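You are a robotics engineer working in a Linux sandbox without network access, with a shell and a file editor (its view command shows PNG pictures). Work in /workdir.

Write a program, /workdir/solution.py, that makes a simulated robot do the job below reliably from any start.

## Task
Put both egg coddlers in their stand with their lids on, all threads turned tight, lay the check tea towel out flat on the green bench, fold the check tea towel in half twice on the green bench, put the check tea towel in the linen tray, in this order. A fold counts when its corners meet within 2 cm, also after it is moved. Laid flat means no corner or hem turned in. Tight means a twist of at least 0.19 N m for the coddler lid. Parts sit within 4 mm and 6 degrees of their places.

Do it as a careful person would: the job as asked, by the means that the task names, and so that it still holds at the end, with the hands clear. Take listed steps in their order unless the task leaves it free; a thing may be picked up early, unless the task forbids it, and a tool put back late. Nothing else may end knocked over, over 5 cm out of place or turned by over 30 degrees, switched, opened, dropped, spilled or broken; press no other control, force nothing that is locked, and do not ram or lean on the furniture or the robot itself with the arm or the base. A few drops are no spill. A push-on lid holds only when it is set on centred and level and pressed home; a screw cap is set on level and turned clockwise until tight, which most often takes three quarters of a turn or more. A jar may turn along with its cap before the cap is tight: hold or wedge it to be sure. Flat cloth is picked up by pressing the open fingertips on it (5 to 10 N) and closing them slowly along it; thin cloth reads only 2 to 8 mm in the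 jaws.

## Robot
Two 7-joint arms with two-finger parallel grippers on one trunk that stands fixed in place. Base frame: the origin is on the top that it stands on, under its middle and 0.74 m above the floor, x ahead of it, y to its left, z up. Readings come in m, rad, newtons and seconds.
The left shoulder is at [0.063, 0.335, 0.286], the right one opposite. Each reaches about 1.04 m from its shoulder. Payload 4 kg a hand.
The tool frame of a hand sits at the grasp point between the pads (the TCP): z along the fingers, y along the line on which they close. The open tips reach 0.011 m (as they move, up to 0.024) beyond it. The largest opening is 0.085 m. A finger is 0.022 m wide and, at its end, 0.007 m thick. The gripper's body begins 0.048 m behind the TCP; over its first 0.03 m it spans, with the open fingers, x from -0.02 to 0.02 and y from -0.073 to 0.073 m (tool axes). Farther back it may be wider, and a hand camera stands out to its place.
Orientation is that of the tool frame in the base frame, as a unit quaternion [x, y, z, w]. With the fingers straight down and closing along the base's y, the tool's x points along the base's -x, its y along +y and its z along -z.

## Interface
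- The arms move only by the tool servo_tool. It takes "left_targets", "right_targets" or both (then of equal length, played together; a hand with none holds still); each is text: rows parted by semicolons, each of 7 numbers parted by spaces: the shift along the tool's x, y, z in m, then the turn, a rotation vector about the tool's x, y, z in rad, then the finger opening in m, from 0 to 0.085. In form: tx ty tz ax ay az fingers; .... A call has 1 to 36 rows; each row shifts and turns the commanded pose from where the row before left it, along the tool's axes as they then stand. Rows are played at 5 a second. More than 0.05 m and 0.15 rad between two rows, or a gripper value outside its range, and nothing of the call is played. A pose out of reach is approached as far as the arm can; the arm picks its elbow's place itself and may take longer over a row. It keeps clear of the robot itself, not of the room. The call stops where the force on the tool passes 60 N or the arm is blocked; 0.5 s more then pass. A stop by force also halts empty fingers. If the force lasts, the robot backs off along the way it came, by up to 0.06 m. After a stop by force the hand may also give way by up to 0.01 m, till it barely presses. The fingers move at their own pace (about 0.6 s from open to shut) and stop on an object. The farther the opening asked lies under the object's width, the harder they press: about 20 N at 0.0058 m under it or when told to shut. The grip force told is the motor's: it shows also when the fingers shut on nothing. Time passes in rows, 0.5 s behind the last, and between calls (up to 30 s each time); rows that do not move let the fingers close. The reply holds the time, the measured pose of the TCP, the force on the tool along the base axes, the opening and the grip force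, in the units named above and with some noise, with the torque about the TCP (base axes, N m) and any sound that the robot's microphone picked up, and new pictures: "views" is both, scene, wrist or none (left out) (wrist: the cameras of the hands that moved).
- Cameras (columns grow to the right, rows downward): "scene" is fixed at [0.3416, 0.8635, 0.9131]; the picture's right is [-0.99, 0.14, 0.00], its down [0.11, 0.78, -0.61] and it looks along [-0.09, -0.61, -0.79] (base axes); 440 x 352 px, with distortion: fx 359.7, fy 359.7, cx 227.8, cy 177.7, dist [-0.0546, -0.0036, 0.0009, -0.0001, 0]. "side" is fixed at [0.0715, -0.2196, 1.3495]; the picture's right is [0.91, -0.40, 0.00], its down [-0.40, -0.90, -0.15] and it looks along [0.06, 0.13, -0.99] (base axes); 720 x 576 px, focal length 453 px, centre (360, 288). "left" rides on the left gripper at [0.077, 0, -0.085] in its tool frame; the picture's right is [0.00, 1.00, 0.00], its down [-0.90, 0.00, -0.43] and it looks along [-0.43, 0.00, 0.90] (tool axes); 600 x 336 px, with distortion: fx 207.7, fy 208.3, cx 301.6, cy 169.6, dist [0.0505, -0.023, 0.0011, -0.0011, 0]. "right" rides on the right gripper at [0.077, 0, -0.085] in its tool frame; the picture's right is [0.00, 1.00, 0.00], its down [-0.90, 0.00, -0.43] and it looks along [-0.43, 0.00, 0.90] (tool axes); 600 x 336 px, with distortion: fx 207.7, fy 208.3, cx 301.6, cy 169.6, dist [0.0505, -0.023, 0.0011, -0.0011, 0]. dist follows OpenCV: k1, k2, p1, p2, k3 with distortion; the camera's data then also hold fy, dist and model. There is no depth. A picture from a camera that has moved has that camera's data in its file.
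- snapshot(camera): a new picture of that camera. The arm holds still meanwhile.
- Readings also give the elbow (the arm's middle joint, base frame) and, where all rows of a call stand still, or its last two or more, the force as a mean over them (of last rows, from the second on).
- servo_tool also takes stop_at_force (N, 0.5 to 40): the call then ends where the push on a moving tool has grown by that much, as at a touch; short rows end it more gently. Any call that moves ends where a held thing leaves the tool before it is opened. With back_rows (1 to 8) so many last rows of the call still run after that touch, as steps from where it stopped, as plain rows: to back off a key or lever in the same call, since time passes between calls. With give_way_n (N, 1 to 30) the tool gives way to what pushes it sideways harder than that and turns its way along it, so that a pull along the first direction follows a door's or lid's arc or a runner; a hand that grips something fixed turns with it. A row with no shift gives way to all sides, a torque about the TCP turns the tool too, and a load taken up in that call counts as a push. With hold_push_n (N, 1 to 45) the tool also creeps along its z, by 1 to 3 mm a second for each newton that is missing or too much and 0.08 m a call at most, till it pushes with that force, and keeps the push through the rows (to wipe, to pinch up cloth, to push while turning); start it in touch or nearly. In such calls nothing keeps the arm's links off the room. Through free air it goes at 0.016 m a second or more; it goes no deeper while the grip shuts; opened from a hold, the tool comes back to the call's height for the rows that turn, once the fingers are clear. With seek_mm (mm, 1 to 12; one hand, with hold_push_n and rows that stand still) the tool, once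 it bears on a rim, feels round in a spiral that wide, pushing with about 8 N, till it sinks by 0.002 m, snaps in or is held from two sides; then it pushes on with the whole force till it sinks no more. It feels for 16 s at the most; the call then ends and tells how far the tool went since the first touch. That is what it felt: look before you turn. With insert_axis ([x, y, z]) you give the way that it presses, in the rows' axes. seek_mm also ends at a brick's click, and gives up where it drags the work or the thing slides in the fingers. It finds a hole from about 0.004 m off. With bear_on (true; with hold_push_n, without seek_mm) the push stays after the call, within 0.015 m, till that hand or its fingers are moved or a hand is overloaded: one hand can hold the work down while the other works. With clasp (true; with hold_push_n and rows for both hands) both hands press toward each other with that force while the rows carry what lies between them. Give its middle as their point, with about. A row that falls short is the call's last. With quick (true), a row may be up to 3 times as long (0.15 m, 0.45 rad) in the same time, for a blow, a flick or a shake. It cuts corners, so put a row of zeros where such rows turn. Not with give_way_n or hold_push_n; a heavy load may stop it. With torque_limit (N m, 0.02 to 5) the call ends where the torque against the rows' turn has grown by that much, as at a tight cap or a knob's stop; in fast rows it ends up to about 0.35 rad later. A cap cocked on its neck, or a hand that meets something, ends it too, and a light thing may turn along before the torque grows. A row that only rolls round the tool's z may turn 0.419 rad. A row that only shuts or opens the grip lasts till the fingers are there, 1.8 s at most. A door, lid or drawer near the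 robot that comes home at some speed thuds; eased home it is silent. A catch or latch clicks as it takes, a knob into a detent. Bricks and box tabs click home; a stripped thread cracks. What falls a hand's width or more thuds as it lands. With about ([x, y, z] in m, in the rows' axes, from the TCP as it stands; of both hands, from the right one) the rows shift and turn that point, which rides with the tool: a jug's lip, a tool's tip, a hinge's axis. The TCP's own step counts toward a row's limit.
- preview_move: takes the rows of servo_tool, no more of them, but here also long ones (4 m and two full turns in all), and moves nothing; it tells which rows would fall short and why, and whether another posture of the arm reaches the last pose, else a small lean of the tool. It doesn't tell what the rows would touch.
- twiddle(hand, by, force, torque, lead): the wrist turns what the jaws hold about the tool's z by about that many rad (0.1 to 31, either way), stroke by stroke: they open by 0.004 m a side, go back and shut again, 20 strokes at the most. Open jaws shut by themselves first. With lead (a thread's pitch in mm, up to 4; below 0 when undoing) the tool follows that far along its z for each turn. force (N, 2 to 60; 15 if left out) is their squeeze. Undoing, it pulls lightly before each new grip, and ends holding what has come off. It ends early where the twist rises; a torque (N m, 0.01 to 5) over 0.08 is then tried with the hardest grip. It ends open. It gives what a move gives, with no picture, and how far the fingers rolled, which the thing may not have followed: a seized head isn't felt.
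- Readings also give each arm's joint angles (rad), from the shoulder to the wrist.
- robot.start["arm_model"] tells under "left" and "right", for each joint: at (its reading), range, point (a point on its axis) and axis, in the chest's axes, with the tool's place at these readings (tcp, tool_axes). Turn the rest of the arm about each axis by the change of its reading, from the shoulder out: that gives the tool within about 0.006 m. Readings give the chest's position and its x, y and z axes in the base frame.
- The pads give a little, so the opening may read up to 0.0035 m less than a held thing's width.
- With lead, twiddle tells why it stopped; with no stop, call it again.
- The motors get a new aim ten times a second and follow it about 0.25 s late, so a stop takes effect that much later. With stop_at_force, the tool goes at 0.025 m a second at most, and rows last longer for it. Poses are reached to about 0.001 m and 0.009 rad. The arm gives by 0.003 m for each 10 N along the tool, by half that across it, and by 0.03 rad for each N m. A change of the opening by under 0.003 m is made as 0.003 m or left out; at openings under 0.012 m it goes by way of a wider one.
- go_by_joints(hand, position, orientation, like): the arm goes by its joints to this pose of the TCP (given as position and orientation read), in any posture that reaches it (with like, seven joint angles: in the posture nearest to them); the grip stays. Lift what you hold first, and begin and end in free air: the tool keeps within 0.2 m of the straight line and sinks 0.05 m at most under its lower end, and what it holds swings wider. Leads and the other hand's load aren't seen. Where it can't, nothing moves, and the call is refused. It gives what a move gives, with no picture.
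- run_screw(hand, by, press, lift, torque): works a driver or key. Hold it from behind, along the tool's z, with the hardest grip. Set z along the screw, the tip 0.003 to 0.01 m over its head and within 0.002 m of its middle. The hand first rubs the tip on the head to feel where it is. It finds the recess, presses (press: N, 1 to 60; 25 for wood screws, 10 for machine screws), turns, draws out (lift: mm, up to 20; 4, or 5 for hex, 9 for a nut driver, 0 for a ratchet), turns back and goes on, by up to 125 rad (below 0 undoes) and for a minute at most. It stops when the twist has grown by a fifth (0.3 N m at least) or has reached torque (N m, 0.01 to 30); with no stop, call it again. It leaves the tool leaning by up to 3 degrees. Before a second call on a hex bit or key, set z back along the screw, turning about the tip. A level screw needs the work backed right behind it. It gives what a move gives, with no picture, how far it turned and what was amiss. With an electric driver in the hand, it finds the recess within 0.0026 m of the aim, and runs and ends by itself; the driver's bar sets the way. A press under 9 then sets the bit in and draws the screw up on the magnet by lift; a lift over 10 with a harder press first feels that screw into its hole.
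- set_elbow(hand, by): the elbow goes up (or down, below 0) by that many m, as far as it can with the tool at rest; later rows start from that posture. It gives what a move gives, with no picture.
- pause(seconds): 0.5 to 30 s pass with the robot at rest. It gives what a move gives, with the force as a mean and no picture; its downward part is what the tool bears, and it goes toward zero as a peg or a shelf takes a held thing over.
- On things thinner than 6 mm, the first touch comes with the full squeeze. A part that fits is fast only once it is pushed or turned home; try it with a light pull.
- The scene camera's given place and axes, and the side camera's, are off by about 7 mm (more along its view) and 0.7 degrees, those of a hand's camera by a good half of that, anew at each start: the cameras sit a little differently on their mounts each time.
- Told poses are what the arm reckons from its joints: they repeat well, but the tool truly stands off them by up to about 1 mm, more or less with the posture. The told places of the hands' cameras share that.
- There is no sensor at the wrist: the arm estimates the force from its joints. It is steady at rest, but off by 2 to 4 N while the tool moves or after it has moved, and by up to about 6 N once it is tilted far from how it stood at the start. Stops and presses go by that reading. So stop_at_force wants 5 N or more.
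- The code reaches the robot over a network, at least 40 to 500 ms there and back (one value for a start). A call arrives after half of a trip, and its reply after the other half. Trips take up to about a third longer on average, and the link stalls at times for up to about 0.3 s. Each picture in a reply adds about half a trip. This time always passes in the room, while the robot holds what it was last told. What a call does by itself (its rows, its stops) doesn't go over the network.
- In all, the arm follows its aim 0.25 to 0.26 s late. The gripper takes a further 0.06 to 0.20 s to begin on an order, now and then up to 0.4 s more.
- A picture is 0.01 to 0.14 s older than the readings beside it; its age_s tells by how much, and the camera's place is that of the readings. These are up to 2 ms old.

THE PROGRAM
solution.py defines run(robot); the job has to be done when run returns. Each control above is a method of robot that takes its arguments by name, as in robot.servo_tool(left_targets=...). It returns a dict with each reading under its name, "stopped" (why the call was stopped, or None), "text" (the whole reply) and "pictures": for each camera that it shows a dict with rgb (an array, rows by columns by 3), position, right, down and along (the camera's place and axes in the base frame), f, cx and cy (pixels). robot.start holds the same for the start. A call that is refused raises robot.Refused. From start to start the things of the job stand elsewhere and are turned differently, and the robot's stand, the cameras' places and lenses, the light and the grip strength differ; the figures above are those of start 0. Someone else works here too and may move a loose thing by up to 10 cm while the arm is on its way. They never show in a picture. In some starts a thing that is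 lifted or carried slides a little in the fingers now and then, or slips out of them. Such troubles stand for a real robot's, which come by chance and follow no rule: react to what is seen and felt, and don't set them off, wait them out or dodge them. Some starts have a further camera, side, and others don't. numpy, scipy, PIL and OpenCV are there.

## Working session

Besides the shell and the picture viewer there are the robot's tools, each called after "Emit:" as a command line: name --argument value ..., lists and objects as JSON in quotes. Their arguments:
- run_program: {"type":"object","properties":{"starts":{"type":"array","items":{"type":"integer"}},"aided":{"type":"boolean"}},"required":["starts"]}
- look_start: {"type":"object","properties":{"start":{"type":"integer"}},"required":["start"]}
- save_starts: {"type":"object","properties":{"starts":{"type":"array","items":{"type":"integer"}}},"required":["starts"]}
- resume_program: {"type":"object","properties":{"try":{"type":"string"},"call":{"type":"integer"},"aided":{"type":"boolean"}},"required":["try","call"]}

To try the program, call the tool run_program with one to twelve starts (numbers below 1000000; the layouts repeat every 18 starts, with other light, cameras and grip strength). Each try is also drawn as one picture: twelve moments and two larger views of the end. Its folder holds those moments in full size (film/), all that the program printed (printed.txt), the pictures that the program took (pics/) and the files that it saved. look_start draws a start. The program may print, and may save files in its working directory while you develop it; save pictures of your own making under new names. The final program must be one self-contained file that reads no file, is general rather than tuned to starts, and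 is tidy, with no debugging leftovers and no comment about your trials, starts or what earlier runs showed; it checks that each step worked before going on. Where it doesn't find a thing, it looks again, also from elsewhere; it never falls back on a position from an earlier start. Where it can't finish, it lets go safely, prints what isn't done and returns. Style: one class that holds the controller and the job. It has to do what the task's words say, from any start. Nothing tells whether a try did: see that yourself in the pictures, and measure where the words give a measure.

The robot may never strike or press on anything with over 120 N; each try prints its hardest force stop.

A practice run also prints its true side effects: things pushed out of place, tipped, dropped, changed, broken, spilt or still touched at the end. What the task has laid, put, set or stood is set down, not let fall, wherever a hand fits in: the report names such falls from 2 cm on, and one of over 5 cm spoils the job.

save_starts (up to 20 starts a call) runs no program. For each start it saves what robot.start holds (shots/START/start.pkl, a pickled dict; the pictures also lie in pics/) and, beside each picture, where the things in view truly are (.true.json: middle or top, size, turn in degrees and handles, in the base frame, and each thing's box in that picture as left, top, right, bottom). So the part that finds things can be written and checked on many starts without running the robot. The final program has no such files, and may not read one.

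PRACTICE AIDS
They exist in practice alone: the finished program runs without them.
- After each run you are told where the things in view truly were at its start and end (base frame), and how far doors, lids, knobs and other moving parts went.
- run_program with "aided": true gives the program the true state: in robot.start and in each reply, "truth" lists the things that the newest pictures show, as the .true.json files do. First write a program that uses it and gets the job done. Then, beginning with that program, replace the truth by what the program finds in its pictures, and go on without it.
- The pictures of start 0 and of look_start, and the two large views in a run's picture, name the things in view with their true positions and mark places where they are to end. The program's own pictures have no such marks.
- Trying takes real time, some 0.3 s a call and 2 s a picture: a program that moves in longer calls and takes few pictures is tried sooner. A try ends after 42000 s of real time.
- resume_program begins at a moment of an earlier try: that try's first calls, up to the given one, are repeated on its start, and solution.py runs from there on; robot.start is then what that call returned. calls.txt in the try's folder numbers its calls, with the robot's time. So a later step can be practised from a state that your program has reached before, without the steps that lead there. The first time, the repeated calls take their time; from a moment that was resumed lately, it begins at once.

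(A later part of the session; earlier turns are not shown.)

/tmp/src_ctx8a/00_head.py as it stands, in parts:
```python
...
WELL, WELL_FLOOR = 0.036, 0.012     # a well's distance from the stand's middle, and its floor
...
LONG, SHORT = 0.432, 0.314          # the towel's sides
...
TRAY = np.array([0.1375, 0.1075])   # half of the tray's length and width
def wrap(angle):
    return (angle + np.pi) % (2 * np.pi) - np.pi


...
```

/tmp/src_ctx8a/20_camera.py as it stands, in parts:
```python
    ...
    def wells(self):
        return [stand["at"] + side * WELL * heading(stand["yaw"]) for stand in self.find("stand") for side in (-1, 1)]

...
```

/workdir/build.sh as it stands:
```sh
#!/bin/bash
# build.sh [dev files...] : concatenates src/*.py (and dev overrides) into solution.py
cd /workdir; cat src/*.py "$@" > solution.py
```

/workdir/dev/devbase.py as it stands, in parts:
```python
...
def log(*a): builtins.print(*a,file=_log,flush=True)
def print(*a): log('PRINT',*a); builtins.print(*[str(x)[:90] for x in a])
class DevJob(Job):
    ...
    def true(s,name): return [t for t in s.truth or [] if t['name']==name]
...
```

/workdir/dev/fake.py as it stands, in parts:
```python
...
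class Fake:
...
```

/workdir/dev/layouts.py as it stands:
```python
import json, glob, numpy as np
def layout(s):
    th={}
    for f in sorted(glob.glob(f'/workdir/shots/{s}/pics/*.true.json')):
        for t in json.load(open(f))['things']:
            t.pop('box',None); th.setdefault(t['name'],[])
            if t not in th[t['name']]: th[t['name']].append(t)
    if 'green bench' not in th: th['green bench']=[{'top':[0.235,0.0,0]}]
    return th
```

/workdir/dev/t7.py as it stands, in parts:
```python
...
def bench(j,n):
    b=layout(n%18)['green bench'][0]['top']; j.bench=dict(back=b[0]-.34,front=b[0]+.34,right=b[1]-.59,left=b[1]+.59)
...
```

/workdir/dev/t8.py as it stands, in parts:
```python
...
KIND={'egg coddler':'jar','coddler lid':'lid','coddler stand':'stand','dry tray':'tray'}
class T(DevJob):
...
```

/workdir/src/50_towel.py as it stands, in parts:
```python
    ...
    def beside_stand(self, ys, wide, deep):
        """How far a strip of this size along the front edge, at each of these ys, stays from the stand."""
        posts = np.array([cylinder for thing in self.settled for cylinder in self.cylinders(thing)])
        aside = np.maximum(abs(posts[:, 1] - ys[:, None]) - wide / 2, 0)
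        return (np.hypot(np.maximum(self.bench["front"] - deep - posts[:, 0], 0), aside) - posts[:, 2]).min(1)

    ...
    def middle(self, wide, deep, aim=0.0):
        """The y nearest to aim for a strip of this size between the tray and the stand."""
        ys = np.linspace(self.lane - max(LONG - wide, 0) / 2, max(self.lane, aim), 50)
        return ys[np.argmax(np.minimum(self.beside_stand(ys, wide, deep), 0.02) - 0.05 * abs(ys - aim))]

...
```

```bash
cd /workdir; for s in 26 32; do echo == $s; grep -A22 "ACT fold" runs/022_start$s/log.txt | cut -c1-230; done; cat runs/023_*/log.txt | cut -c1-230 | head -40
```

```text
== 26
  ACT fold 1
   room [-0.0551 -0.0551  0.0239  0.0239] twist [9.6233 9.1446 6.6291 6.1505]
[84] 215s pinched [ 0.249 -0.027  0.026  0.018  0.002 -0.012] 0.0028 F[-1.  3. 12.] [ 0.517 -0.018  0.025 -3.118 -0.012 -0.002] 0.0036 F[-0. -1. 13.]
[86] 220s hang [ 0.424  0.132  0.261 -1.571  0.004 -0.004] 0.0028 F[-1.  1.  0.] [ 0.423 -0.132  0.262  1.571 -0.004  0.007] 0.0028 F[-1.  1.  2.]
[88] 228s laid [ 0.323  0.135  0.031 -1.571 -0.004  0.001] 0.0028 F[-2.  1.  2.] [ 0.324 -0.133  0.03   1.574  0.001 -0.007] 0.0028 F[-2. -0.  3.]
[93] 234s VIEW pics 24 [[517,-157,1],[517,159,1],[521,159,2],[519,-154,3]] open 0.51 top 0.009
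   sides [0.008  0.0053 0.0107 0.0038] stray 0.0074
  folded True
  ACT fold 2
   room [ 0.0221  0.0221 -0.0183 -0.0183] twist [ 6.3696  4.4728 10.9261  9.0293]
[96] 244s pinched [ 0.496 -0.031  0.026 -1.559  0.008 -0.037] 0.0056 F[ 1.  1. 12.] [ 0.336 -0.03   0.025 -1.559 -0.005  0.048] 0.0064 F[-5.  1. 14.]
[98] 250s hang [ 0.422  0.155  0.207  0.006 -0.002 -0.054] 0.0056 F[-2.  1.  1.] [ 0.422 -0.004  0.208 -0.004 -0.     0.046] 0.0036 F[-2.  1.  2.]
[100] 256s laid [ 0.41   0.155  0.032  0.004  0.004 -0.048] 0.0052 F[-0.  1.  3.] [ 0.41  -0.005  0.032  0.004  0.006  0.054] 0.0036 F[-2.  1.  2.]
[105] 262s VIEW pics 26 [[529,178,1],[531,164,3],[475,183,3],[525,181,2]] open 0.26 top 0.026
   sides [0.0047 0.0007 0.0163 0.0037] stray 0.0102
  folded False
  ACT stow
[108] 264s VIEW pics 28 [[529,178,1],[531,164,3],[475,183,3],[525,181,2]] open 0.26 top 0.026
   tray [ 0.4198 -0.4054] -0.0 tray [-3.2  0.6] (0.55) 0.0
[112] 274s tray [ 0.379  0.38   0.329  0.008  0.142 -0.001] 0.0852 F[-2.  0.  2.] [ 0.42  -0.51   0.041 -0.    -0.004 -0.002] 0.0068 F[-1.  1.  0.]
[118] 283s VIEW pics 30 [[529,178,1],[531,164,3],[475,183,3],[525,181,2]] open 0.26 top 0.026
   tray [ 0.4229 -0.1658] 0.2 tray [-4.1  1.2] (0.62) 0.0
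[121] 286s VIEW pics 32 [[529,178,1],[531,164,3],[475,183,3],[525,181,2]] open 0.26 top 0.026
   room [-0.0317 -0.0317 -0.0545  0.0133] twist [10.742   8.2331  7.548   5.0391]
[124] 295s pinched [ 0.394  0.156  0.028 -1.519  0.05   0.086] 0.0072 F[-6. -0. 13.] [ 0.402  0.002  0.027 -1.506 -0.055  0.085] 0.0064 F[-4.  1. 12.]
[126] 301s hang [ 0.344 -0.016  0.165  0.002  0.044  0.002] 0.0024 F[0. 2. 2.] [ 0.502 -0.015  0.166  0.    -0.048 -0.   ] 0.0040 F[-2.  0.  1.]
[128] 304s laid [ 0.344 -0.213  0.041  0.002  0.05   0.002] 0.0024 F[-1.  2.  1.] [ 0.503 -0.211  0.044  0.    -0.048  0.006] 0.0044 F[-3.  2.  7.]
[133] 313s VIEW pics 34 [[437,-9,1],[447,-11,1],[334,-72,12],[333,-77,13]] open 0.3 top 0.049
[136] 315s VIEW pics 36 [[437,-9,1],[447,-11,1],[334,-72,12],[333,-77,13]] open 0.3 top 0.049
   tray [ 0.4232 -0.1656] -0.1 tray [-3.8  1.4] (0.53) 0.0
[140] 324s tray [ 0.38   0.381  0.33  -0.     0.15   0.004] 0.0852 F[-2.  3.  2.] [ 0.423 -0.061  0.042 -0.002 -0.002 -0.   ] 0.0112 F[-1.  1.  1.]
== 32
  ACT fold 1
   room [-0.1048  0.0095 -0.1048  0.0096] twist [10.0226  7.1641  8.9814  6.1229]
[190] 579s pinched [ 0.42   0.025  0.025  3.11  -0.006 -0.   ] 0.0024 F[-0. -0. 14.] [ 0.164  0.036  0.026 -0.026 -0.     0.006] 0.0020 F[-1. -2. 14.]
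[192] 585s hang [ 0.327  0.127  0.261 -1.574 -0.003  0.006] 0.0024 F[-1.  0. -0.] [ 0.326 -0.126  0.262  1.568 -0.     0.003] 0.0020 F[-0.  0. -1.]
[194] 593s laid [ 0.226  0.126  0.031 -1.572  0.003  0.   ] 0.0024 F[-1. -0.  2.] [ 0.228 -0.128  0.03   1.568  0.    -0.   ] 0.0020 F[1. 1. 2.]
[199] 600s VIEW pics 35 [[417,157,1],[424,-157,1],[426,-161,2],[421,151,7]] open 0.5 top 0.011
   sides [0.0104 0.0065 0.0095 0.0008] stray 0.0081
  folded True
  ACT fold 2
   room [ 0.0187  0.0187 -0.0456 -0.0456] twist [ 6.0056  4.811  10.5754  9.3807]
[202] 609s pinched [ 0.4   -0.039  0.025 -1.569  0.01  -0.038] 0.0024 F[ 2. -2. 11.] [ 0.24  -0.035  0.026 -1.571 -0.01   0.052] 0.0024 F[-2.  0. 15.]
[204] 615s hang [ 0.328  0.18   0.209 -0.004 -0.006 -0.048] 0.0024 F[-1. -1. -0.] [ 0.328  0.021  0.208  0.006 -0.004  0.048] 0.0020 F[-1.  1. -0.]
[206] 621s laid [ 0.313  0.18   0.031 -0.002  0.006 -0.05 ] 0.0024 F[ 1. -1.  1.] [0.313 0.02  0.032 0.006 0.004 0.048] 0.0020 F[1. 1. 2.]
[211] 628s VIEW pics 37 [[321,122,1],[495,-27,-6],[433,195,1],[413,185,1]] open 0.28 top 0.054
   sides [ 0.0589  0.0759 -0.0307 -0.0115] stray 0.0347
  folded False
  ACT stow
[214] 630s VIEW pics 39 [[321,122,1],[495,-27,-6],[433,195,1],[413,185,1]] open 0.28 top 0.054
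   tray [ 0.3225 -0.3189] -0.5 tray [-1.5 -0.9] (0.23) 0.0
[219] 641s tray [ 0.381  0.38   0.33  -0.004  0.146 -0.004] 0.0852 F[-1. -1. -0.] [ 0.322 -0.422  0.041 -0.006  0.004  0.002] 0.0072 F[-0.  1.  0.]
[225] 648s VIEW pics 41 [[321,122,1],[495,-27,-6],[433,195,1],[413,185,1]] open 0.28 top 0.054
   tray [ 0.3324 -0.2106] -0.4 tray [ 2.4 -1.6] (0.63) 0.0
[228] 651s VIEW pics 43 [[321,122,1],[495,-27,-6],[433,195,1],[413,185,1]] open 0.28 top 0.054
   room [-0.0745 -0.0745 -0.0545  0.0133] twist [10.445   8.0956  7.7648  5.4153]
[231] 660s pinched [ 0.308  0.181  0.026 -1.478  0.051  0.087] 0.0028 F[-4. -1. 14.] [ 0.322  0.027  0.029 -1.47  -0.048  0.086] 0.0116 F[-3.  0. 12.]
[233] 666s hang [ 0.255 -0.06   0.165 -0.01   0.056  0.006] 0.0028 F[ 0. -1.  1.] [ 0.413 -0.062  0.166 -0.006 -0.054 -0.   ] 0.0048 F[ 1.  1. -1.]
[235] 670s laid [ 0.253 -0.257  0.042 -0.004  0.046 -0.006] 0.0028 F[-1. -1.  0.] [ 0.412 -0.257  0.043 -0.01  -0.046  0.006] 0.0048 F[0. 3. 7.]
[240] 679s VIEW pics 45 [[374,-83,45],[491,-155,-93],[236,-133,7],[288,-142,7]] open 0.33 top 0.062
[243] 681s VIEW pics 47 [[374,-83,45],[491,-155,-93],[236,-133,7],[288,-142,7]] open 0.33 top 0.062
   tray [ 0.3305 -0.2101] -0.1 tray [ 0.5 -1.1] (0.59) 0.0
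[248] 692s tray [ 0.38   0.379  0.331 -0.     0.15   0.004] 0.0852 F[-1. -0.  1.] [ 0.331 -0.106  0.041 -0.004 -0.002 -0.004] 0.0068 F[ 2. -0.  0.]
start 26 [[517,-157,1],[517,159,1],[521,159,2],[519,-154,3]] open 0.51 top 0.009
touch (0.42, -0.19) [(np.float64(24.0), 1.3), (np.float64(23.9), 13.2), (np.float64(23.9), 27.6)]
touch (0.42, -0.1) [(np.float64(26.0), 4.6), (np.float64(25.7), 13.8), (np.float64(25.5), 28.8)]
   unwind left
   unwind right
[21] 277s pressed [ 0.331 -0.152  0.023  3.138  0.    -0.052] 0.0440 F[-3.  2. 12.] [ 0.499 -0.15   0.023  0.004  0.002  0.054] 0.0428 F[-4. -1. 13.]
   M [-0.29, 0.1, 0.07] [-0.31, -0.06, -0.07]
[22] 280s plowed [ 0.332 -0.137  0.026 -3.134 -0.009 -0.19 ] 0.0080 F[-1. -3. 11.] [ 0.501 -0.136  0.026 -0.     0.004  0.204] 0.0084 F[-2. -5. 12.]
   scene plowed [[519,-133,1],[518,153,1],[522,153,2],[521,-134,5]] open 0.47 top 0.023
[24] 282s up [ 0.33  -0.074  0.084  3.14   0.008 -0.116] 0.0020 F[0. 2. 2.] [ 0.496 -0.077  0.084 -0.002 -0.     0.104] 0.0024 F[-0.  0.  1.]
   scene up [[514,-75,61],[518,153,1],[522,153,2],[514,-75,70]] open 0.39 top 0.07
[26] 286s over [ 0.331  0.139  0.038  3.138 -0.003  0.299] 0.0020 F[-0. -0.  2.] [ 0.497  0.139  0.039  0.     0.    -0.301] 0.0024 F[-1.  1.  2.]
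   scene over [[516,131,16],[518,155,1],[522,155,7],[516,135,25]] open 0.26 top 0.025
   scene released [[516,140,8],[518,154,1],[522,155,6],[516,151,7]] open 0.26 top 0.022
[33] 295s VIEW pics 2 [[516,140,8],[518,154,1],[522,155,6],[516,151,7]] open 0.26 top 0.022
[[516,140,8],[518,154,1],[522,155,6],[516,151,7]] open 0.26 top 0.022
```

```bash
cd /workdir; cat dev/z4.py; cat runs/028_start26/log.txt | cut -c1-200 | head -70; cat dev/states.py | cut -c1-600
```

```text
class Experiment(Trial):
    def main(s):
        s.move('left',s.tips((0.4,0.2),0.2,0))
        for y,w,push,n in ((0,.05,28,8),(.045,.05,13,8),(-.045,.05,13,24),(.09,.05,7,8),(-.09,.05,28,24),(.022,.05,13,2)):
            s.call('snapshot',camera='scene'); a=s.corners(); far=a[:,0].mean()
            P={'left':s.tips((far-0.02,y),0,0),'right':s.tips((far-0.202,y),0,0)}
            if y==0: s.travel_both({h:raised(P[h],0.055) for h in HANDS},w)
            else: s.play(s.paced({h:raised(P[h],0.03) for h in HANDS}),dict.fromkeys(HANDS,w))
            s.together({h:raised(P[h],0.0) for h in HANDS},0.025)
            s.play({h:np.tile(s.pose(h),(5,1)) for h in HANDS},hold_push_n=push); M=[s.now[h+'_moment'][0] for h in HANDS]
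            gaps=w*(1-np.clip(np.arange(1,n+5)/n,0,1))
            s.play({h:np.tile(s.pose(h),(len(gaps),1)) for h in HANDS},dict.fromkeys(HANDS,gaps),hold_push_n=push)
            s.call('snapshot',camera='scene'); b=s.corners(); s.jaws('p%d_%d'%(push,n),('left',))
            s.say(y,push,n,'B',np.round(1000*(b-a)[:2,1]),'T',np.round(1000*(b-a)[[3,2],1]),[s.gap(h) for h in HANDS],M)
            gaps=w*np.clip(np.arange(1,11)/8,0,1)
            s.play({h:np.tile(s.pose(h),(len(gaps),1)) for h in HANDS},dict.fromkeys(HANDS,gaps),hold_push_n=push)
            s.play(s.paced({h:raised(s.pose(h),0.035) for h in HANDS}))
        s.view(0.28);s.view(0.28)
start 26 [[517,-157,1],[517,159,1],[521,159,2],[519,-154,3]] open 0.51 top 0.009
[9] 250s p28_8 [ 0.504 -0.004  0.027  0.     0.02  -0.01 ] 0.0108 F[-4. -1. 28.] [ 0.32   0.002  0.026 -0.006  0.01   0.008] 0.0080 F[-2. -4. 28.]
       [[519,-142,1],[526,138,1],[530,137,2],[522,-139,3]] open 0.46 top 0.02
0 28 8 B [ 15. -21.] T [ 15. -22.] [0.0108, 0.008] [0.25, -0.62]
  [13] stopped: stopped in row 2 (left hand): the held thing left the tool; the commanded pose is now the measured one
[18] 268s p13_8 [ 0.505  0.042  0.028  0.004  0.012 -0.006] 0.0076 F[-1.  1. 13.] [0.322 0.046 0.029 0.004 0.008 0.006] 0.0000 F[-2. -1. 12.]
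       [[507,-131,1],[538,113,1],[542,111,2],[518,-115,2]] open 0.42 top 0.022
0.045 13 8 B [  4. -26.] T [ 17. -28.] [0.0076, 0.0] [-0.33, -0.47]
[27] 288s p13_24 [ 0.505 -0.049  0.027 -0.008  0.008 -0.01 ] 0.0024 F[ 1.  0. 12.] [ 0.322 -0.044  0.026 -0.002  0.008  0.008] 0.0044 F[-0. -1. 14.]
       [[503,-127,1],[540,136,1],[543,137,2],[513,-111,2]] open 0.43 top 0.024
-0.045 13 24 B [16.  1.] T [16.  2.] [0.0024, 0.0044] [0.11, -0.38]
  [29] stopped: stopped in row 1 (left hand): the held thing left the tool; the commanded pose is now the measured one
[36] 326s p7_8 [ 0.504  0.091  0.027 -0.     0.006  0.002] 0.0064 F[0. 2. 7.] [ 0.322  0.092  0.026  0.006  0.006 -0.002] 0.0024 F[-2. -1.  7.]
       [[500,-142,1],[541,118,1],[541,122,3],[511,-126,2]] open 0.43 top 0.026
0.09 7 8 B [  1. -18.] T [  1. -15.] [0.0064, 0.0024] [-0.1, -0.05]
[45] 341s p28_24 [ 0.509 -0.093  0.026  0.002  0.012 -0.012] 0.0028 F[-2.  2. 28.] [ 0.326 -0.084  0.026  0.004  0.008  0.012] 0.0032 F[ 0.  4. 30.]
       [[508,-121,1],[543,138,1],[544,146,4],[519,-106,1]] open 0.42 top 0.025
-0.09 28 24 B [21.  5.] T [20.  5.] [0.0028, 0.0032] [0.12, -0.33]
  [49] stopped: stopped in row 3 (left hand): the held thing left the tool; the commanded pose is now the measured one
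[54] 382s p13_2 [ 0.51   0.02   0.027 -0.006  0.008 -0.002] 0.0120 F[-2.  2. 13.] [ 0.329  0.023  0.03  -0.006  0.006  0.006] 0.0060 F[ 1. -1. 13.]
       [[464,-109,1],[555,120,1],[557,127,5],[485,-73,8]] open 0.33 top 0.032
0.022 13 2 B [ 22. -14.] T [ 41. -15.] [0.012, 0.006] [-0.18, -0.26]
[59] 390s VIEW pics 2 [[469,-127,1],[553,137,1],[554,144,4],[484,-92,4]] open 0.39 top 0.033
[61] 390s VIEW pics 4 [[469,-127,1],[553,137,1],[554,144,4],[484,-92,4]] open 0.39 top 0.033
STATES={26: {'bench': {'back': -0.10699999999999976, 'front': 0.5730000000000003, 'right': -0.5399999999999998, 'left': 0.6400000000000012}, 'mount': {'left': [0.002363543853528455, 0.0010781421853619537, -0.000203367391152632, 0.006895214390935202, 0.004915145240708749, -0.008586794425073693], 'right': [0.003035403717570606, 0.0014481628552683032, -0.003582115130301365, -0.004573854339776881, 0.0020038755023229398, -0.0013995814179095414]}, 'settled': [{'kind': 'stand', 'at': [0.251, 0.275], 'z': 0.0, 'yaw': -0.6457718232379019}, {'kind': 'jar', 'at': [0.326, 0.482], 'z': 0.0, 'yaw': 2.391101
```

```bash
cd /workdir; cat dev/top.py | head -30; cat > /tmp/h.py <<'E'
import re,glob,cv2,numpy as np
ims=[]
for s in (18,21,24,31,32,35,37,45,51):
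    t=open(f'runs/030_start{s}/log.txt').read().split('\n'); n=0; f2=False
    for i,l in enumerate(t):
        if 'ACT' in l: f2='fold2' in l
        if ' hang ' in l:
            n+=1
            if f2:
                im=cv2.imread(f'runs/030_start{s}/sc%02d_hang.png'%n)[120:340,100:320]; im=cv2.resize(im,None,fx=1.45,fy=1.45,interpolation=cv2.INTER_CUBIC); cv2.putText(im,str(s),(3,15),0,.6,(0,255,255),2); ims.append(im)
                print(s,[re.findall(r'\] (0\.\d{4}) F',x) for x in t[i-1:i+2]],[x.split('VIEW')[1] for x in t[i:i+5] if 'VIEW' in x][0])
cv2.imwrite('view/a.png',np.vstack([np.hstack(ims[:5]),np.hstack(ims[5:10])]))
E
python3 /tmp/h.py
```

```text
"""top views of look pairs: top.py dir:k[:half] ..."""
exec(open('/workdir/dev/v1.py').read().rsplit("if __name__",1)[0])
ims=[];lab=[]
for a in sys.argv[1:]:
    d,k,*half=a.split(':'); half=float(half[0]) if half else 0.16; j,out,load=views(d); pics=load(int(k)); c=j.cloth.mean(0)
    ims.append(show(j,pics,box=(c[0]-half,c[0]+half,c[1]-half,c[1]+half),cell=half/200,marks=False)[:400,:400]); lab.append(a)
sheet(ims,min(4,len(ims)),labels=lab)
18 [['0.0028', '0.0037'], ['0.0023', '0.0032'], ['0.0023', '0.0032']]  pics 43 [[617,10,-2],[586,121,1],[536,187,1],[530,180,1]] open 0.31 top 0.027
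21 [['0.0032', '0.0083'], ['0.0032', '0.0024'], ['0.0032', '0.0024']]  pics 50 [[473,-35,18],[477,-25,1],[508,-5,1],[477,-35,1]] open 0.27 top 0.019
24 [['0.0044', '0.0024'], ['0.0035', '0.0024'], ['0.0035', '0.0024']]  pics 59 [[533,-151,1],[518,-99,14],[554,-80,1],[567,-23,1]] open 0.28 top 0.033
31 [['0.0036', '0.0024'], ['0.0032', '0.0024'], ['0.0036', '0.0024']]  pics 61 [[613,79,-6],[591,-5,-2],[536,-92,1],[526,-89,1]] open 0.32 top 0.032
32 [['0.0024', '0.0040'], ['0.0024', '0.0040'], ['0.0024', '0.0040']]  pics 53 [[435,188,3],[425,186,1],[512,32,-11],[503,88,1]] open 0.3 top 0.026
35 [['0.0115', '0.0035'], ['0.0026', '0.0032'], ['0.0026', '0.0032']]  pics 48 [[550,-8,12],[560,-26,-30],[481,181,1],[465,184,4]] open 0.37 top 0.034
37 [['0.0044', '0.0133'], ['0.0044', '0.0119'], ['0.0044', '0.0119']]  pics 68 [[569,42,-2],[562,53,-18],[489,-103,1],[476,-113,2]] open 0.33 top 0.032
45 [['0.0104', '0.0032'], ['0.0044', '0.0032'], ['0.0044', '0.0032']]  pics 55 [[540,168,1],[520,186,2],[519,187,6],[522,183,1]] open 0.27 top 0.019
45 [['0.0027', '0.0032'], ['0.0027', '0.0032'], ['0.0027', '0.0032']]  pics 69 [[549,149,1],[526,164,3],[535,168,3],[533,164,1]] open 0.26 top 0.028
51 [['0.0024', '0.0028'], ['0.0024', '0.0024'], ['0.0024', '0.0024']]  pics 53 [[532,177,2],[530,169,1],[594,80,1],[593,54,11]] open 0.3 top 0.038
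```

View /workdir/view/a.png

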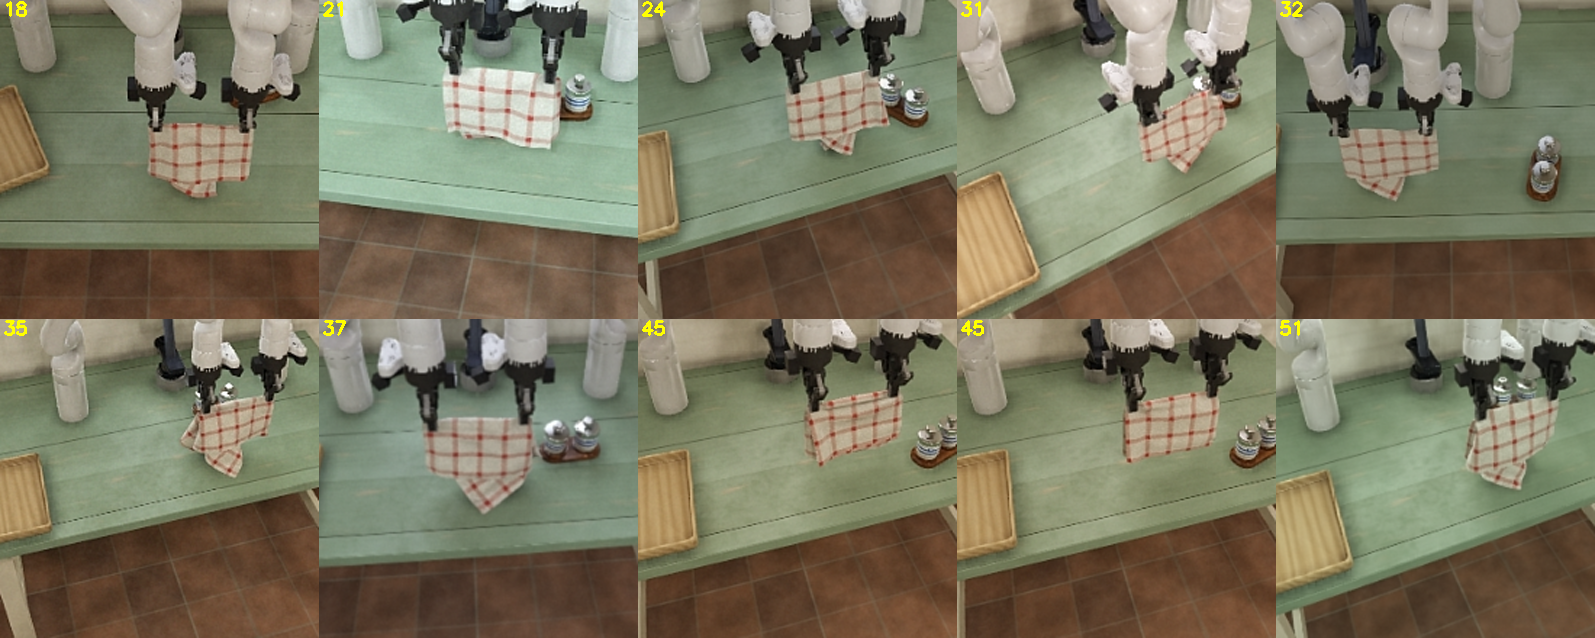

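```bash
cd /workdir; grep -h "VIEW" runs/025_start26/log.txt runs/026_start26/log.txt runs/027_start26/log.txt | cut -c1-150; python3 dev/top.py 022_start26:26 023_start26:2 025_start26:4 026_start26:4 027_start26:4 029_start26:4 030_start45:55 030_start21:50
```

```text
[3] 235s VIEW pics 2 [[517,-157,1],[517,159,1],[521,159,2],[519,-154,3]] open 0.51 top 0.009
[15] 263s VIEW pics 4 [[525,151,5],[512,154,1],[516,154,2],[523,173,1]] open 0.27 top 0.024
[3] 235s VIEW pics 2 [[517,-157,1],[517,159,1],[521,159,2],[519,-154,3]] open 0.51 top 0.009
[18] 265s VIEW pics 4 [[512,167,18],[513,172,1],[518,174,6],[499,195,15]] open 0.26 top 0.033
[21] 267s VIEW pics 6 [[512,167,18],[513,172,1],[518,174,6],[499,195,15]] open 0.26 top 0.033
[31] 287s VIEW pics 8 [[512,167,18],[513,172,1],[518,174,6],[499,195,15]] open 0.26 top 0.033
[34] 290s VIEW pics 10 [[512,167,18],[513,172,1],[518,174,6],[499,195,15]] open 0.26 top 0.033
[52] 322s VIEW pics 12 [[529,-60,14],[528,-43,7],[532,-42,13],[515,-57,51]] open 0.26 top 0.051
[55] 324s VIEW pics 14 [[529,-60,14],[528,-43,7],[532,-42,13],[515,-57,51]] open 0.26 top 0.051
[65] 343s VIEW pics 16 [[523,-323,14],[522,-308,7],[526,-306,11],[508,-319,49]] open 0.26 top 0.049
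[3] 235s VIEW pics 2 [[517,-157,1],[517,159,1],[521,159,2],[519,-154,3]] open 0.51 top 0.009
[19] 266s VIEW pics 4 [[520,108,1],[499,117,3],[492,122,1],[509,113,6]] open 0.27 top 0.019
```

View /workdir/view/a.png

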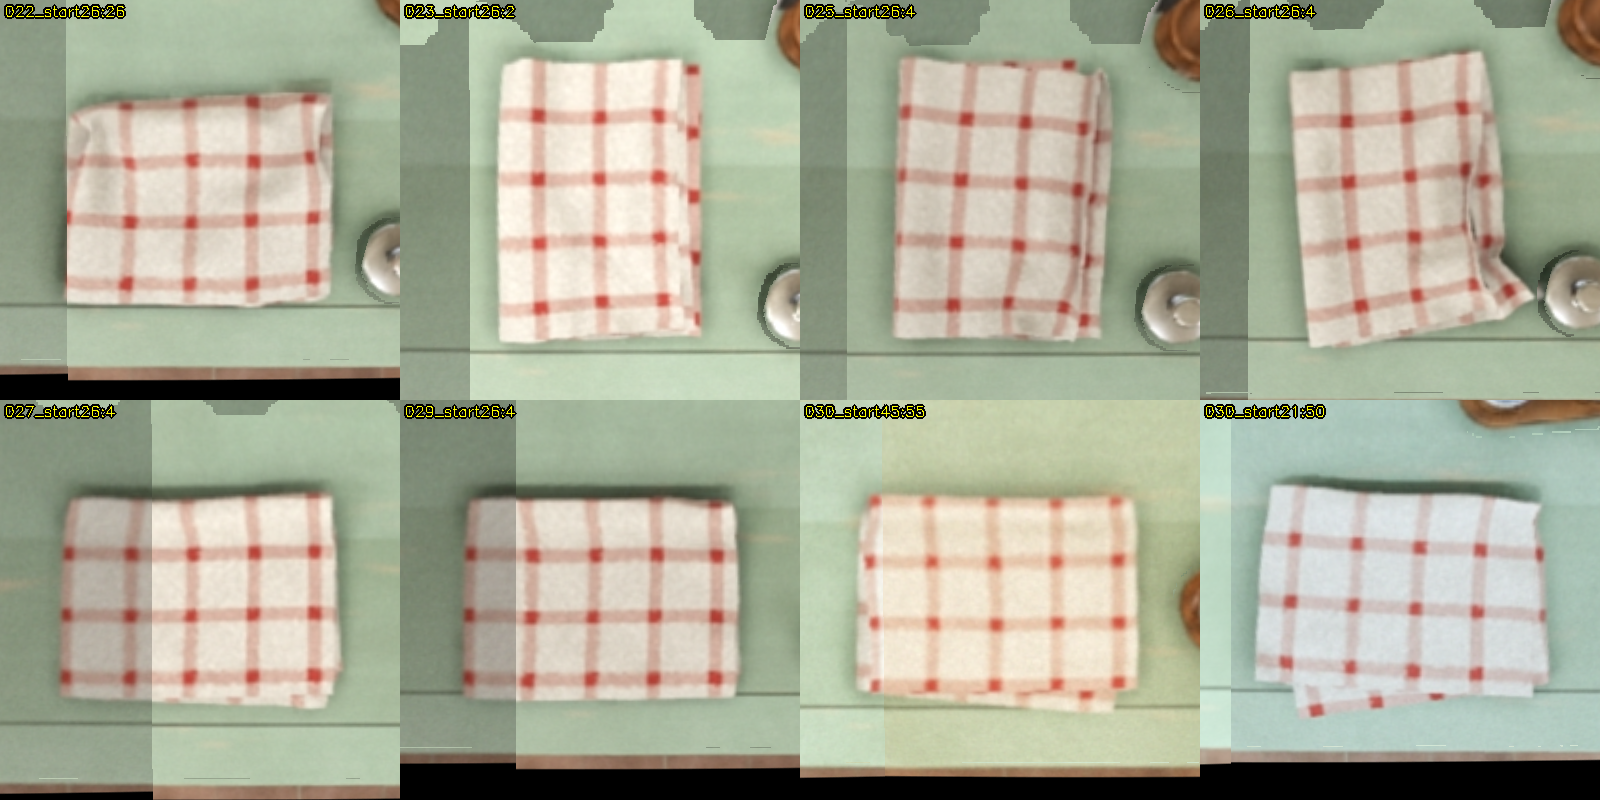

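```bash
cd /workdir
cat dev/t8.py dev/fake.py dev/ed.py; cat dev/z1.py; grep -n "VIEW" runs/022_start26/log.txt | cut -c1-140
```

```text
"""offline feasibility of the towel stage with ideal states"""
exec(open('/workdir/dev/fake.py').read())
KIND={'egg coddler':'jar','coddler lid':'lid','coddler stand':'stand','dry tray':'tray'}
class T(DevJob):
    expect=0.004
    def note(s,tag,*a):
        if tag.startswith('room'): 
            R=list(map(float,tag[6:tag.index(']')].split())); k=np.argmax(R); w=min([(float(x[1][k].split()[1].split('[')[0]),x[0][0]+':'+x[1][k].split()[0]) for x in WHY[-4:]])
            s.info.append('%.0f'%(1000*R[k])+('('+w[1]+')')*(R[k]<0.004)); s.why=WHY[-4:]
    def look(s,*a): return dict(seen=np.zeros((9,9),np.float32))
    def hide(s,*a): pass
    def map_towel(s,*a): pass
    def search(s,*a): return [dict(s.tray,score=1)]
    def plan_slide(s,tray,at,turn):
        r=Job.plan_slide(s,tray,at,turn)
        if r: s.tray=dict(tray,at=at,yaw=tray['yaw']+turn); s.info.append('tray(%.2f,%.2f t%.2f)'%(*at,r[1][0,4]))
        return r
    def fly_both(s,*a):
        r=Job.fly_both(s,*a)
        if not r:
            s.info.append('X')
            if V: builtins.print(s.info[-4:],[(h,w[:3]) for h,w in WHY[-2:]])
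        return r
    def unwind(s,h,p): s.info.append('U'); Job.unwind(s,h,p)
    def outline(s): return s.rect,0
    def measures(s,*a): return True
    def extent(s,p,d,most=0): return np.full(p.shape[:-1],0.018)
    def plan_pair(s,*a,**k):
        r=Job.plan_pair(s,*a,**k)
        if r: s.info[-1]+='/%.2f,%.2f'%(max(abs(p[0,4]) for p in r.values()),max(norm(p[:,4:]).max() for p in r.values()))
        elif V: builtins.print(s.info[-2:],s.why)
        return r
    def lay(s,st): s.last={0:st}; Job.lay(s,st)
    def box(s,x1,deep,y,wide): s.rect=np.array([(x1-deep,y-wide/2),(x1,y-wide/2),(x1,y+wide/2),(x1-deep,y+wide/2)])
    def main(s):
        b=s.true('green bench')[0]['top']; s.bench=dict(back=b[0]-.34,front=b[0]+.34,right=b[1]-.59,left=b[1]+.59); F=s.bench['front']
        th={KIND[t['name']]:dict(kind=KIND[t['name']],at=np.array((t.get('centre') or t['top'])[:2]),z=0.0,yaw=np.radians(t['yaw']+90)) for t in s.truth if t['name'] in KIND}
        s.tray=th['tray']; s.things=[th['stand']]
        s.settled=[th['stand']]+[dict(kind='coddler',at=w,z=WELL_FLOOR,yaw=0) for w in s.wells()]; s.things=s.settled+[s.tray]
        for h in HANDS[::-1]: Job.unwind(s,h,s.rest(h))
        s.clear_lane(); s.info.append('lane %.3f'%s.lane)
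        P=grid(0,F,-.7,.7,FINE); c=np.array(s.true('check tea towel')[0]['centre'][:2]); s.towel=dict(origin=P[0,0],cloth=np.float32(norm(P-c)<0.11))
        def hem(tag,a,b):
            s.info.append('| '+tag); r=s.lay_by_hem(np.linspace(a,b,int(norm(np.subtract(a,b))/.004)),(True,True)); s.view()
            if not r: s.info.append('NO')
        L=s.lane
        if not Q:
            s.info.append('| shake'); s.shake_out(); s.view()
            hem('near',(F-.335,L+.2),(F-.335,L-.2))
            st=s.draw_in(.27); M=st[-1,1]; x0=st[-1,0]-.03; s.info.append('M %.2f x0 %.2f'%(M,x0)); x1=min(F-.01,x0+.42)
            hem('rside',(x0,M-.156),(x1,M-.156))
            hem('lside',(x1,M+.156),(x0,M+.156))
            hem('far',(F-.02,L-.2),(F-.02,L+.2))
            s.box(F,.24,L,LONG); s.info.append('| pull %s'%s.pull_in()); s.view()
        s.box(F-.02,SHORT,L,LONG); s.info.append('| f1'); s.fold(LONG,0,.001); y=s.last[0][-1,1]; s.view(.28)
        s.box(F-.03,LONG/2,y,SHORT); s.info.append('| f2 y%.2f'%y); s.fold(SHORT,.08,.0045,width=.05); y=s.last[0][-1,1]; s.view(.28)
        s.box(F-.04,SHORT/2,y,LONG/2); s.cloth=s.rect; s.info.append('| stow y%.2f'%y); s.stow(); s.return_tray()
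V='-v' in sys.argv; Q='-q' in sys.argv; args=[a for a in sys.argv[1:] if a[0]!='-']
for n in (map(int,args) if args else range(18)):
    r=Fake(n); j=r.job=T(r); j.info=[]; t0=time.time()
    try: j.main(); res='ok'
    except RuntimeError as e:
        res=str(e)
        if V: builtins.print(WHY[-2:])
    builtins.print(n,res,'sim %.0f cpu %.0f'%(r.t,time.time()-t0),' '.join(j.info).replace('/0.00,0.00',''),flush=True)
"""Kinematic stand-in for the robot, to test planning offline."""
import sys,pickle,json,os,time
sys.path.insert(0,'/workdir/dev')
from layouts import layout
os.makedirs('/tmp/fake',exist_ok=True); os.chdir('/tmp/fake')
exec(open('/workdir/solution.py').read())
class Fake:
    class Refused(Exception): pass
    def __init__(s,n):
        s.start=pickle.load(open(f'/workdir/shots/{n}/start.pkl','rb'))
        s.start['truth']=[dict(t,name=k) for k,v in layout(n).items() for t in v]
        s.job=None; s.t=0
    def state(s,h,q,gap):
        P,A,tcp,R=s.job.chain(h,q[None])
        return {h+'_position':tcp[0].tolist(),h+'_orientation':Rotation.from_matrix(R[0]).as_quat().tolist(),h+'_joint angles':q.tolist(),h+'_finger_gap':gap,'stopped':None,'time_s':s.t,h+'_wrist_force':[0,0,0],h+'_moment':[0,0,0]}
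    def servo_tool(s,**kw):
        out={}
        for h in HANDS:
            if h+'_targets' not in kw: continue
            rows=np.array([r.split() for r in kw[h+'_targets'].split(';')],float); assert len(rows)<=36
            p=np.array(s.job.now[h+'_position']); R=Rotation.from_quat(s.job.now[h+'_orientation']); path=[]
            for r in rows:
                assert norm(r[:3])<=0.05 and (norm(r[3:6])<=0.15 or (norm(r[:5])<1e-6 and abs(r[5])<0.419)),r
                p=p+R.apply(r[:3]); R=R*Rotation.from_rotvec(r[3:6]); a=R.as_matrix()
                path.append(np.r_[p,bearing(a[:,0]),np.arcsin(a[2,0]),np.arctan2(-a[2,1],-a[2,2])])
            q=s.job.follow(h,np.array(path)[None])[0][0,-1]
            g=rows[-1,6] or getattr(s.job,'expect',0.002)
            out.update(s.state(h,q,g))
        s.t+=len(rows)*0.2+0.8; out['time_s']=s.t
        return out
    def go_by_joints(s,hand,position,orientation,like):
        a=Rotation.from_quat(orientation).as_matrix(); yaw=np.arctan2(a[0,1],-a[1,1])
        p=np.r_[position,bearing(a[:,0]),np.arcsin(a[2,0]),np.arctan2(-a[2,1],-a[2,2])]; s.t+=9
        return s.state(hand,s.job.follow(hand,np.tile(p,(1,8,1)),np.array(like))[0][0,-1],s.job.gap(hand))
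    def set_elbow(s,hand,by):
        q=np.array(s.job.now[hand+'_joint angles']); p=s.job.pose(hand); s.t+=3
        for _ in range(30):
            c=np.tile(q,(3,1)); c[:,2]+=[-0.1,0,0.1]; c=s.job.follow(hand,np.tile(p,(3,1,1)),c)[0][:,-1]
            q=c[np.argmax(s.job.chain(hand,c)[0][:,3,2])]
        return s.state(hand,q,s.job.gap(hand))
    def snapshot(s,camera): s.t+=0.5; return {'pictures':{camera:{}}}
import inspect,re,textwrap
_src=open('/workdir/solution.py').read(); _a=_src.index('    def slack('); _b=_src.index('    def routes(')
NAMES=['joint','elbow','miss','fixed','own','wall','bench','things','other']; WHY=[]
def _why(hand,rooms,course):
    names=NAMES if len(rooms)==9 else NAMES[:7]+NAMES[8:]
    out=[]
    for i in range(rooms.shape[1]):
        k,t=np.unravel_index(np.argmin(rooms[:,i]),rooms[:,i].shape); out.append('%s@%d/%d %.3f'%(names[k],t,rooms.shape[2],rooms[k,i,t])+(str(course[i,t].round(1)) if k==0 else ''))
    WHY.append((hand,out))
exec(textwrap.dedent(_src[_a:_b]).replace('    return np.min(rooms, axis=(0, 2))','    _why(hand,rooms,course); return np.min(rooms, axis=(0, 2))')); Job.slack=slack
def sub(p,a,b):
    s=open(p).read(); assert s.count(a)==1,(p,a,s.count(a)); open(p,'w').write(s.replace(a,b))
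def between(p,a,b,new):
    s=open(p).read(); i=s.index(a); k=s.index(b,i) if b else len(s); open(p,'w').write(s[:i]+new+s[k:])
H,M,K,D,S,C,T,R=('/workdir/src/%s.py'%n for n in '00_head 10_motion 20_camera 30_coddlers 40_seeing 45_cloth 50_towel 90_run'.split())
class Experiment(Resumed):
    def touch(s,hand,place,yaw):
        s.go(hand,s.tips(place,0.03,yaw),grip=0.0); s.move(hand,s.tips(place,0.005,yaw)); out=[]
        for f in (6,13,28):
            s.roll(hand,[0]*6,0.0,hold_push_n=f); out.append((round(1000*s.pose(hand)[2],2),round(s.now[hand+'_wrist_force'][2],1)))
        s.move(hand,s.tips(place,0.03,yaw)); log('touch',place,out)
    def plow(s,edges,inward,yaws,w,m,h,push=13):
        def at(hand,gap,z):
            sg=np.sign(leftward(heading(yaws[hand]))@inward)
            return s.tips(edges[hand]+inward*(w-m-gap/2),z,yaws[hand],0,sg*min(h/(gap+0.007),0.2))
        s.travel_both({k:at(k,w,0.055) for k in HANDS},w)
        s.together({k:at(k,w,h/2+0.001) for k in HANDS},0.025)
        s.play({k:np.tile(s.pose(k),(5,1)) for k in HANDS},hold_push_n=push); s.note('pressed'); log('   M',*[s.now[k+'_moment'] for k in HANDS])
        gaps=w*(1-np.clip(np.arange(-1,12)/9,0,1))
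        s.play({k:at_height(np.array([at(k,g,0) for g in gaps]),s.pose(k)[2]) for k in HANDS},dict.fromkeys(HANDS,gaps),hold_push_n=push); s.note('plowed')
    def main(s):
        c=s.corners(); far=c[:,0].mean(); near=far-0.208; y0=c[:,1].min()+0.001; y1=c[:,1].max()
        s.move('right',s.tips((0.42,-0.2),0.1,0)); s.touch('right',(0.42,-0.19),0); s.touch('right',(0.42,-0.1),0); s.move('right',s.tips((0.42,-0.14),0.2,0))
        edges={'right':np.array([far-0.02,y0]),'left':np.array([near+0.02,y0])}; yaws={'right':0,'left':-np.pi}
        w,m=0.042,0.014; bite=w-m
        s.plow(edges,np.array([0,1.]),yaws,w,m,0.003); s.scene('plowed')
        a=y0+bite; b=y1-bite
        def way(k,pts): return np.array([s.tips((edges[k][0],a+t*(b-a)),z,yaws[k],0,r*np.cos(yaws[k])) for t,z,r in pts])
        s.together({k:way(k,[(0.04,0.025,0.15),(0.2,0.065,0.1)]) for k in HANDS}); s.note('up'); s.scene('up')
        s.together({k:way(k,[(0.5,0.085,0),(0.8,0.055,-0.2),(0.97,0.025,-0.3),(1,0.013,-0.3)]) for k in HANDS}); s.note('over'); s.scene('over')
        s.release(); s.scene('released'); s.view(0.28); s.say(s.state())
6:[25] 50s VIEW pics 12 [[386,178,3],[307,142,1],[237,3,3],[506,-45,1]] open 0.31 top 0.058
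8:[27] 50s VIEW pics 14 [[386,178,3],[307,142,1],[237,3,3],[506,-45,1]] open 0.31 top 0.058
11:[38] 72s VIEW pics 16 [[386,178,3],[307,142,1],[237,3,3],[506,-45,1]] open 0.31 top 0.058
14:[40] 72s VIEW pics 18 [[386,178,3],[307,142,1],[237,3,3],[506,-45,1]] open 0.31 top 0.058
23:[56] 122s VIEW pics 20 [[285,175,30],[423,196,1],[424,-232,1],[369,-154,2]] open 0.55 top 0.033
37:[79] 193s VIEW pics 22 [[537,-237,4],[231,-235,2],[229,179,1],[524,197,1]] open 0.96 top 0.022
44:[93] 234s VIEW pics 24 [[517,-157,1],[517,159,1],[521,159,2],[519,-154,3]] open 0.51 top 0.009
52:[105] 262s VIEW pics 26 [[529,178,1],[531,164,3],[475,183,3],[525,181,2]] open 0.26 top 0.026
56:[108] 264s VIEW pics 28 [[529,178,1],[531,164,3],[475,183,3],[525,181,2]] open 0.26 top 0.026
59:[118] 283s VIEW pics 30 [[529,178,1],[531,164,3],[475,183,3],[525,181,2]] open 0.26 top 0.026
61:[121] 286s VIEW pics 32 [[529,178,1],[531,164,3],[475,183,3],[525,181,2]] open 0.26 top 0.026
66:[133] 313s VIEW pics 34 [[437,-9,1],[447,-11,1],[334,-72,12],[333,-77,13]] open 0.3 top 0.049
67:[136] 315s VIEW pics 36 [[437,-9,1],[447,-11,1],[334,-72,12],[333,-77,13]] open 0.3 top 0.049
70:[146] 332s VIEW pics 38 [[345,-132,5],[365,-132,1],[250,-145,8],[249,-145,10]] open 0.29 top 0.05
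```

```bash
cd /workdir; cp -r src /tmp/src_ctx9a; ./build.sh dev/devbase.py; cat > /tmp/l.py <<'E'
exec(open('/workdir/dev/t8.py').read().split("V='-v'")[0])
for n in range(18):
    r=Fake(n); s=r.job=T(r); s.info=[]
    b=s.true('green bench')[0]['top']; s.bench=dict(back=b[0]-.34,front=b[0]+.34,right=b[1]-.59,left=b[1]+.59); F=s.bench['front']
    th={KIND[t['name']]:dict(kind=KIND[t['name']],at=np.array((t.get('centre') or t['top'])[:2]),z=0.0,yaw=np.radians(t['yaw']+90)) for t in s.truth if t['name'] in KIND}
    s.things=[th['stand']]; s.settled=[th['stand']]+[dict(kind='coddler',at=w,z=WELL_FLOOR,yaw=0) for w in s.wells()]
    lanes, right = np.arange(-0.25, 0.15, 0.005), s.bench["right"]
    beside = lanes - LONG / 2 - 0.03 - TRAY[1]
    room = np.minimum(s.beside_stand(lanes, LONG, SHORT + 0.015), (beside - right - 0.03) / 2)
    best = np.argmax(np.minimum(room, 0.02) - 0.05 * abs(lanes)); s.lane=lanes[best]
    builtins.print(n,'F %.3f right %.2f'%(F,right),'wells',np.round(s.wells(),2).tolist(),'lane %.3f'%s.lane,'mid(.4,.27) %.3f'%s.middle(.40,.27,0.05),'tray',th['tray']['at'].round(2),round(np.degrees(wrap(2*th['tray']['yaw'])/2)))
E
python3 /tmp/l.py
```

```text
0 F 0.575 right -0.64 wells [[0.16, 0.26], [0.18, 0.19]] lane 0.000 mid(.4,.27) 0.050 tray [ 0.34 -0.41] 26
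1 F 0.525 right -0.64 wells [[0.29, 0.17], [0.28, 0.24]] lane -0.105 mid(.4,.27) -0.090 tray [ 0.28 -0.39] -12
2 F 0.525 right -0.59 wells [[0.29, 0.45], [0.32, 0.51]] lane 0.000 mid(.4,.27) 0.050 tray [ 0.29 -0.33] 1
3 F 0.525 right -0.64 wells [[0.23, 0.23], [0.24, 0.16]] lane -0.120 mid(.4,.27) -0.098 tray [ 0.34 -0.37] -22
4 F 0.525 right -0.64 wells [[0.19, 0.24], [0.2, 0.17]] lane -0.105 mid(.4,.27) 0.050 tray [ 0.34 -0.41] -12
5 F 0.575 right -0.59 wells [[0.14, 0.1], [0.21, 0.08]] lane -0.175 mid(.4,.27) 0.050 tray [ 0.4 -0.3] -12
6 F 0.575 right -0.64 wells [[0.36, 0.14], [0.42, 0.18]] lane -0.140 mid(.4,.27) -0.122 tray [ 0.39 -0.39] -28
7 F 0.575 right -0.64 wells [[0.3, 0.39], [0.33, 0.46]] lane 0.000 mid(.4,.27) 0.050 tray [ 0.3  -0.44] -14
8 F 0.575 right -0.54 wells [[0.22, 0.3], [0.28, 0.25]] lane -0.025 mid(.4,.27) -0.000 tray [ 0.31 -0.27] -15
9 F 0.575 right -0.59 wells [[0.43, 0.33], [0.46, 0.26]] lane -0.015 mid(.4,.27) 0.000 tray [ 0.38 -0.3 ] -1
10 F 0.575 right -0.64 wells [[0.12, 0.08], [0.18, 0.13]] lane 0.000 mid(.4,.27) 0.050 tray [ 0.3 -0.4] 20
11 F 0.575 right -0.59 wells [[0.35, 0.3], [0.28, 0.3]] lane 0.000 mid(.4,.27) 0.037 tray [ 0.37 -0.27] -4
12 F 0.525 right -0.64 wells [[0.23, 0.2], [0.25, 0.27]] lane -0.080 mid(.4,.27) -0.057 tray [ 0.34 -0.34] 3
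13 F 0.575 right -0.59 wells [[0.35, 0.22], [0.33, 0.16]] lane -0.120 mid(.4,.27) -0.102 tray [ 0.35 -0.33] -15
14 F 0.475 right -0.39 wells [[0.37, 0.43], [0.3, 0.45]] lane 0.035 mid(.4,.27) 0.050 tray [ 0.24 -0.1 ] -7
15 F 0.575 right -0.59 wells [[0.19, 0.17], [0.21, 0.24]] lane -0.065 mid(.4,.27) 0.050 tray [ 0.29 -0.41] 7
16 F 0.475 right -0.39 wells [[0.06, 0.61], [0.01, 0.66]] lane 0.035 mid(.4,.27) 0.050 tray [ 0.29 -0.18] 7
17 F 0.525 right -0.64 wells [[0.16, 0.06], [0.18, 0.13]] lane -0.210 mid(.4,.27) 0.050 tray [ 0.3  -0.41] -32
```

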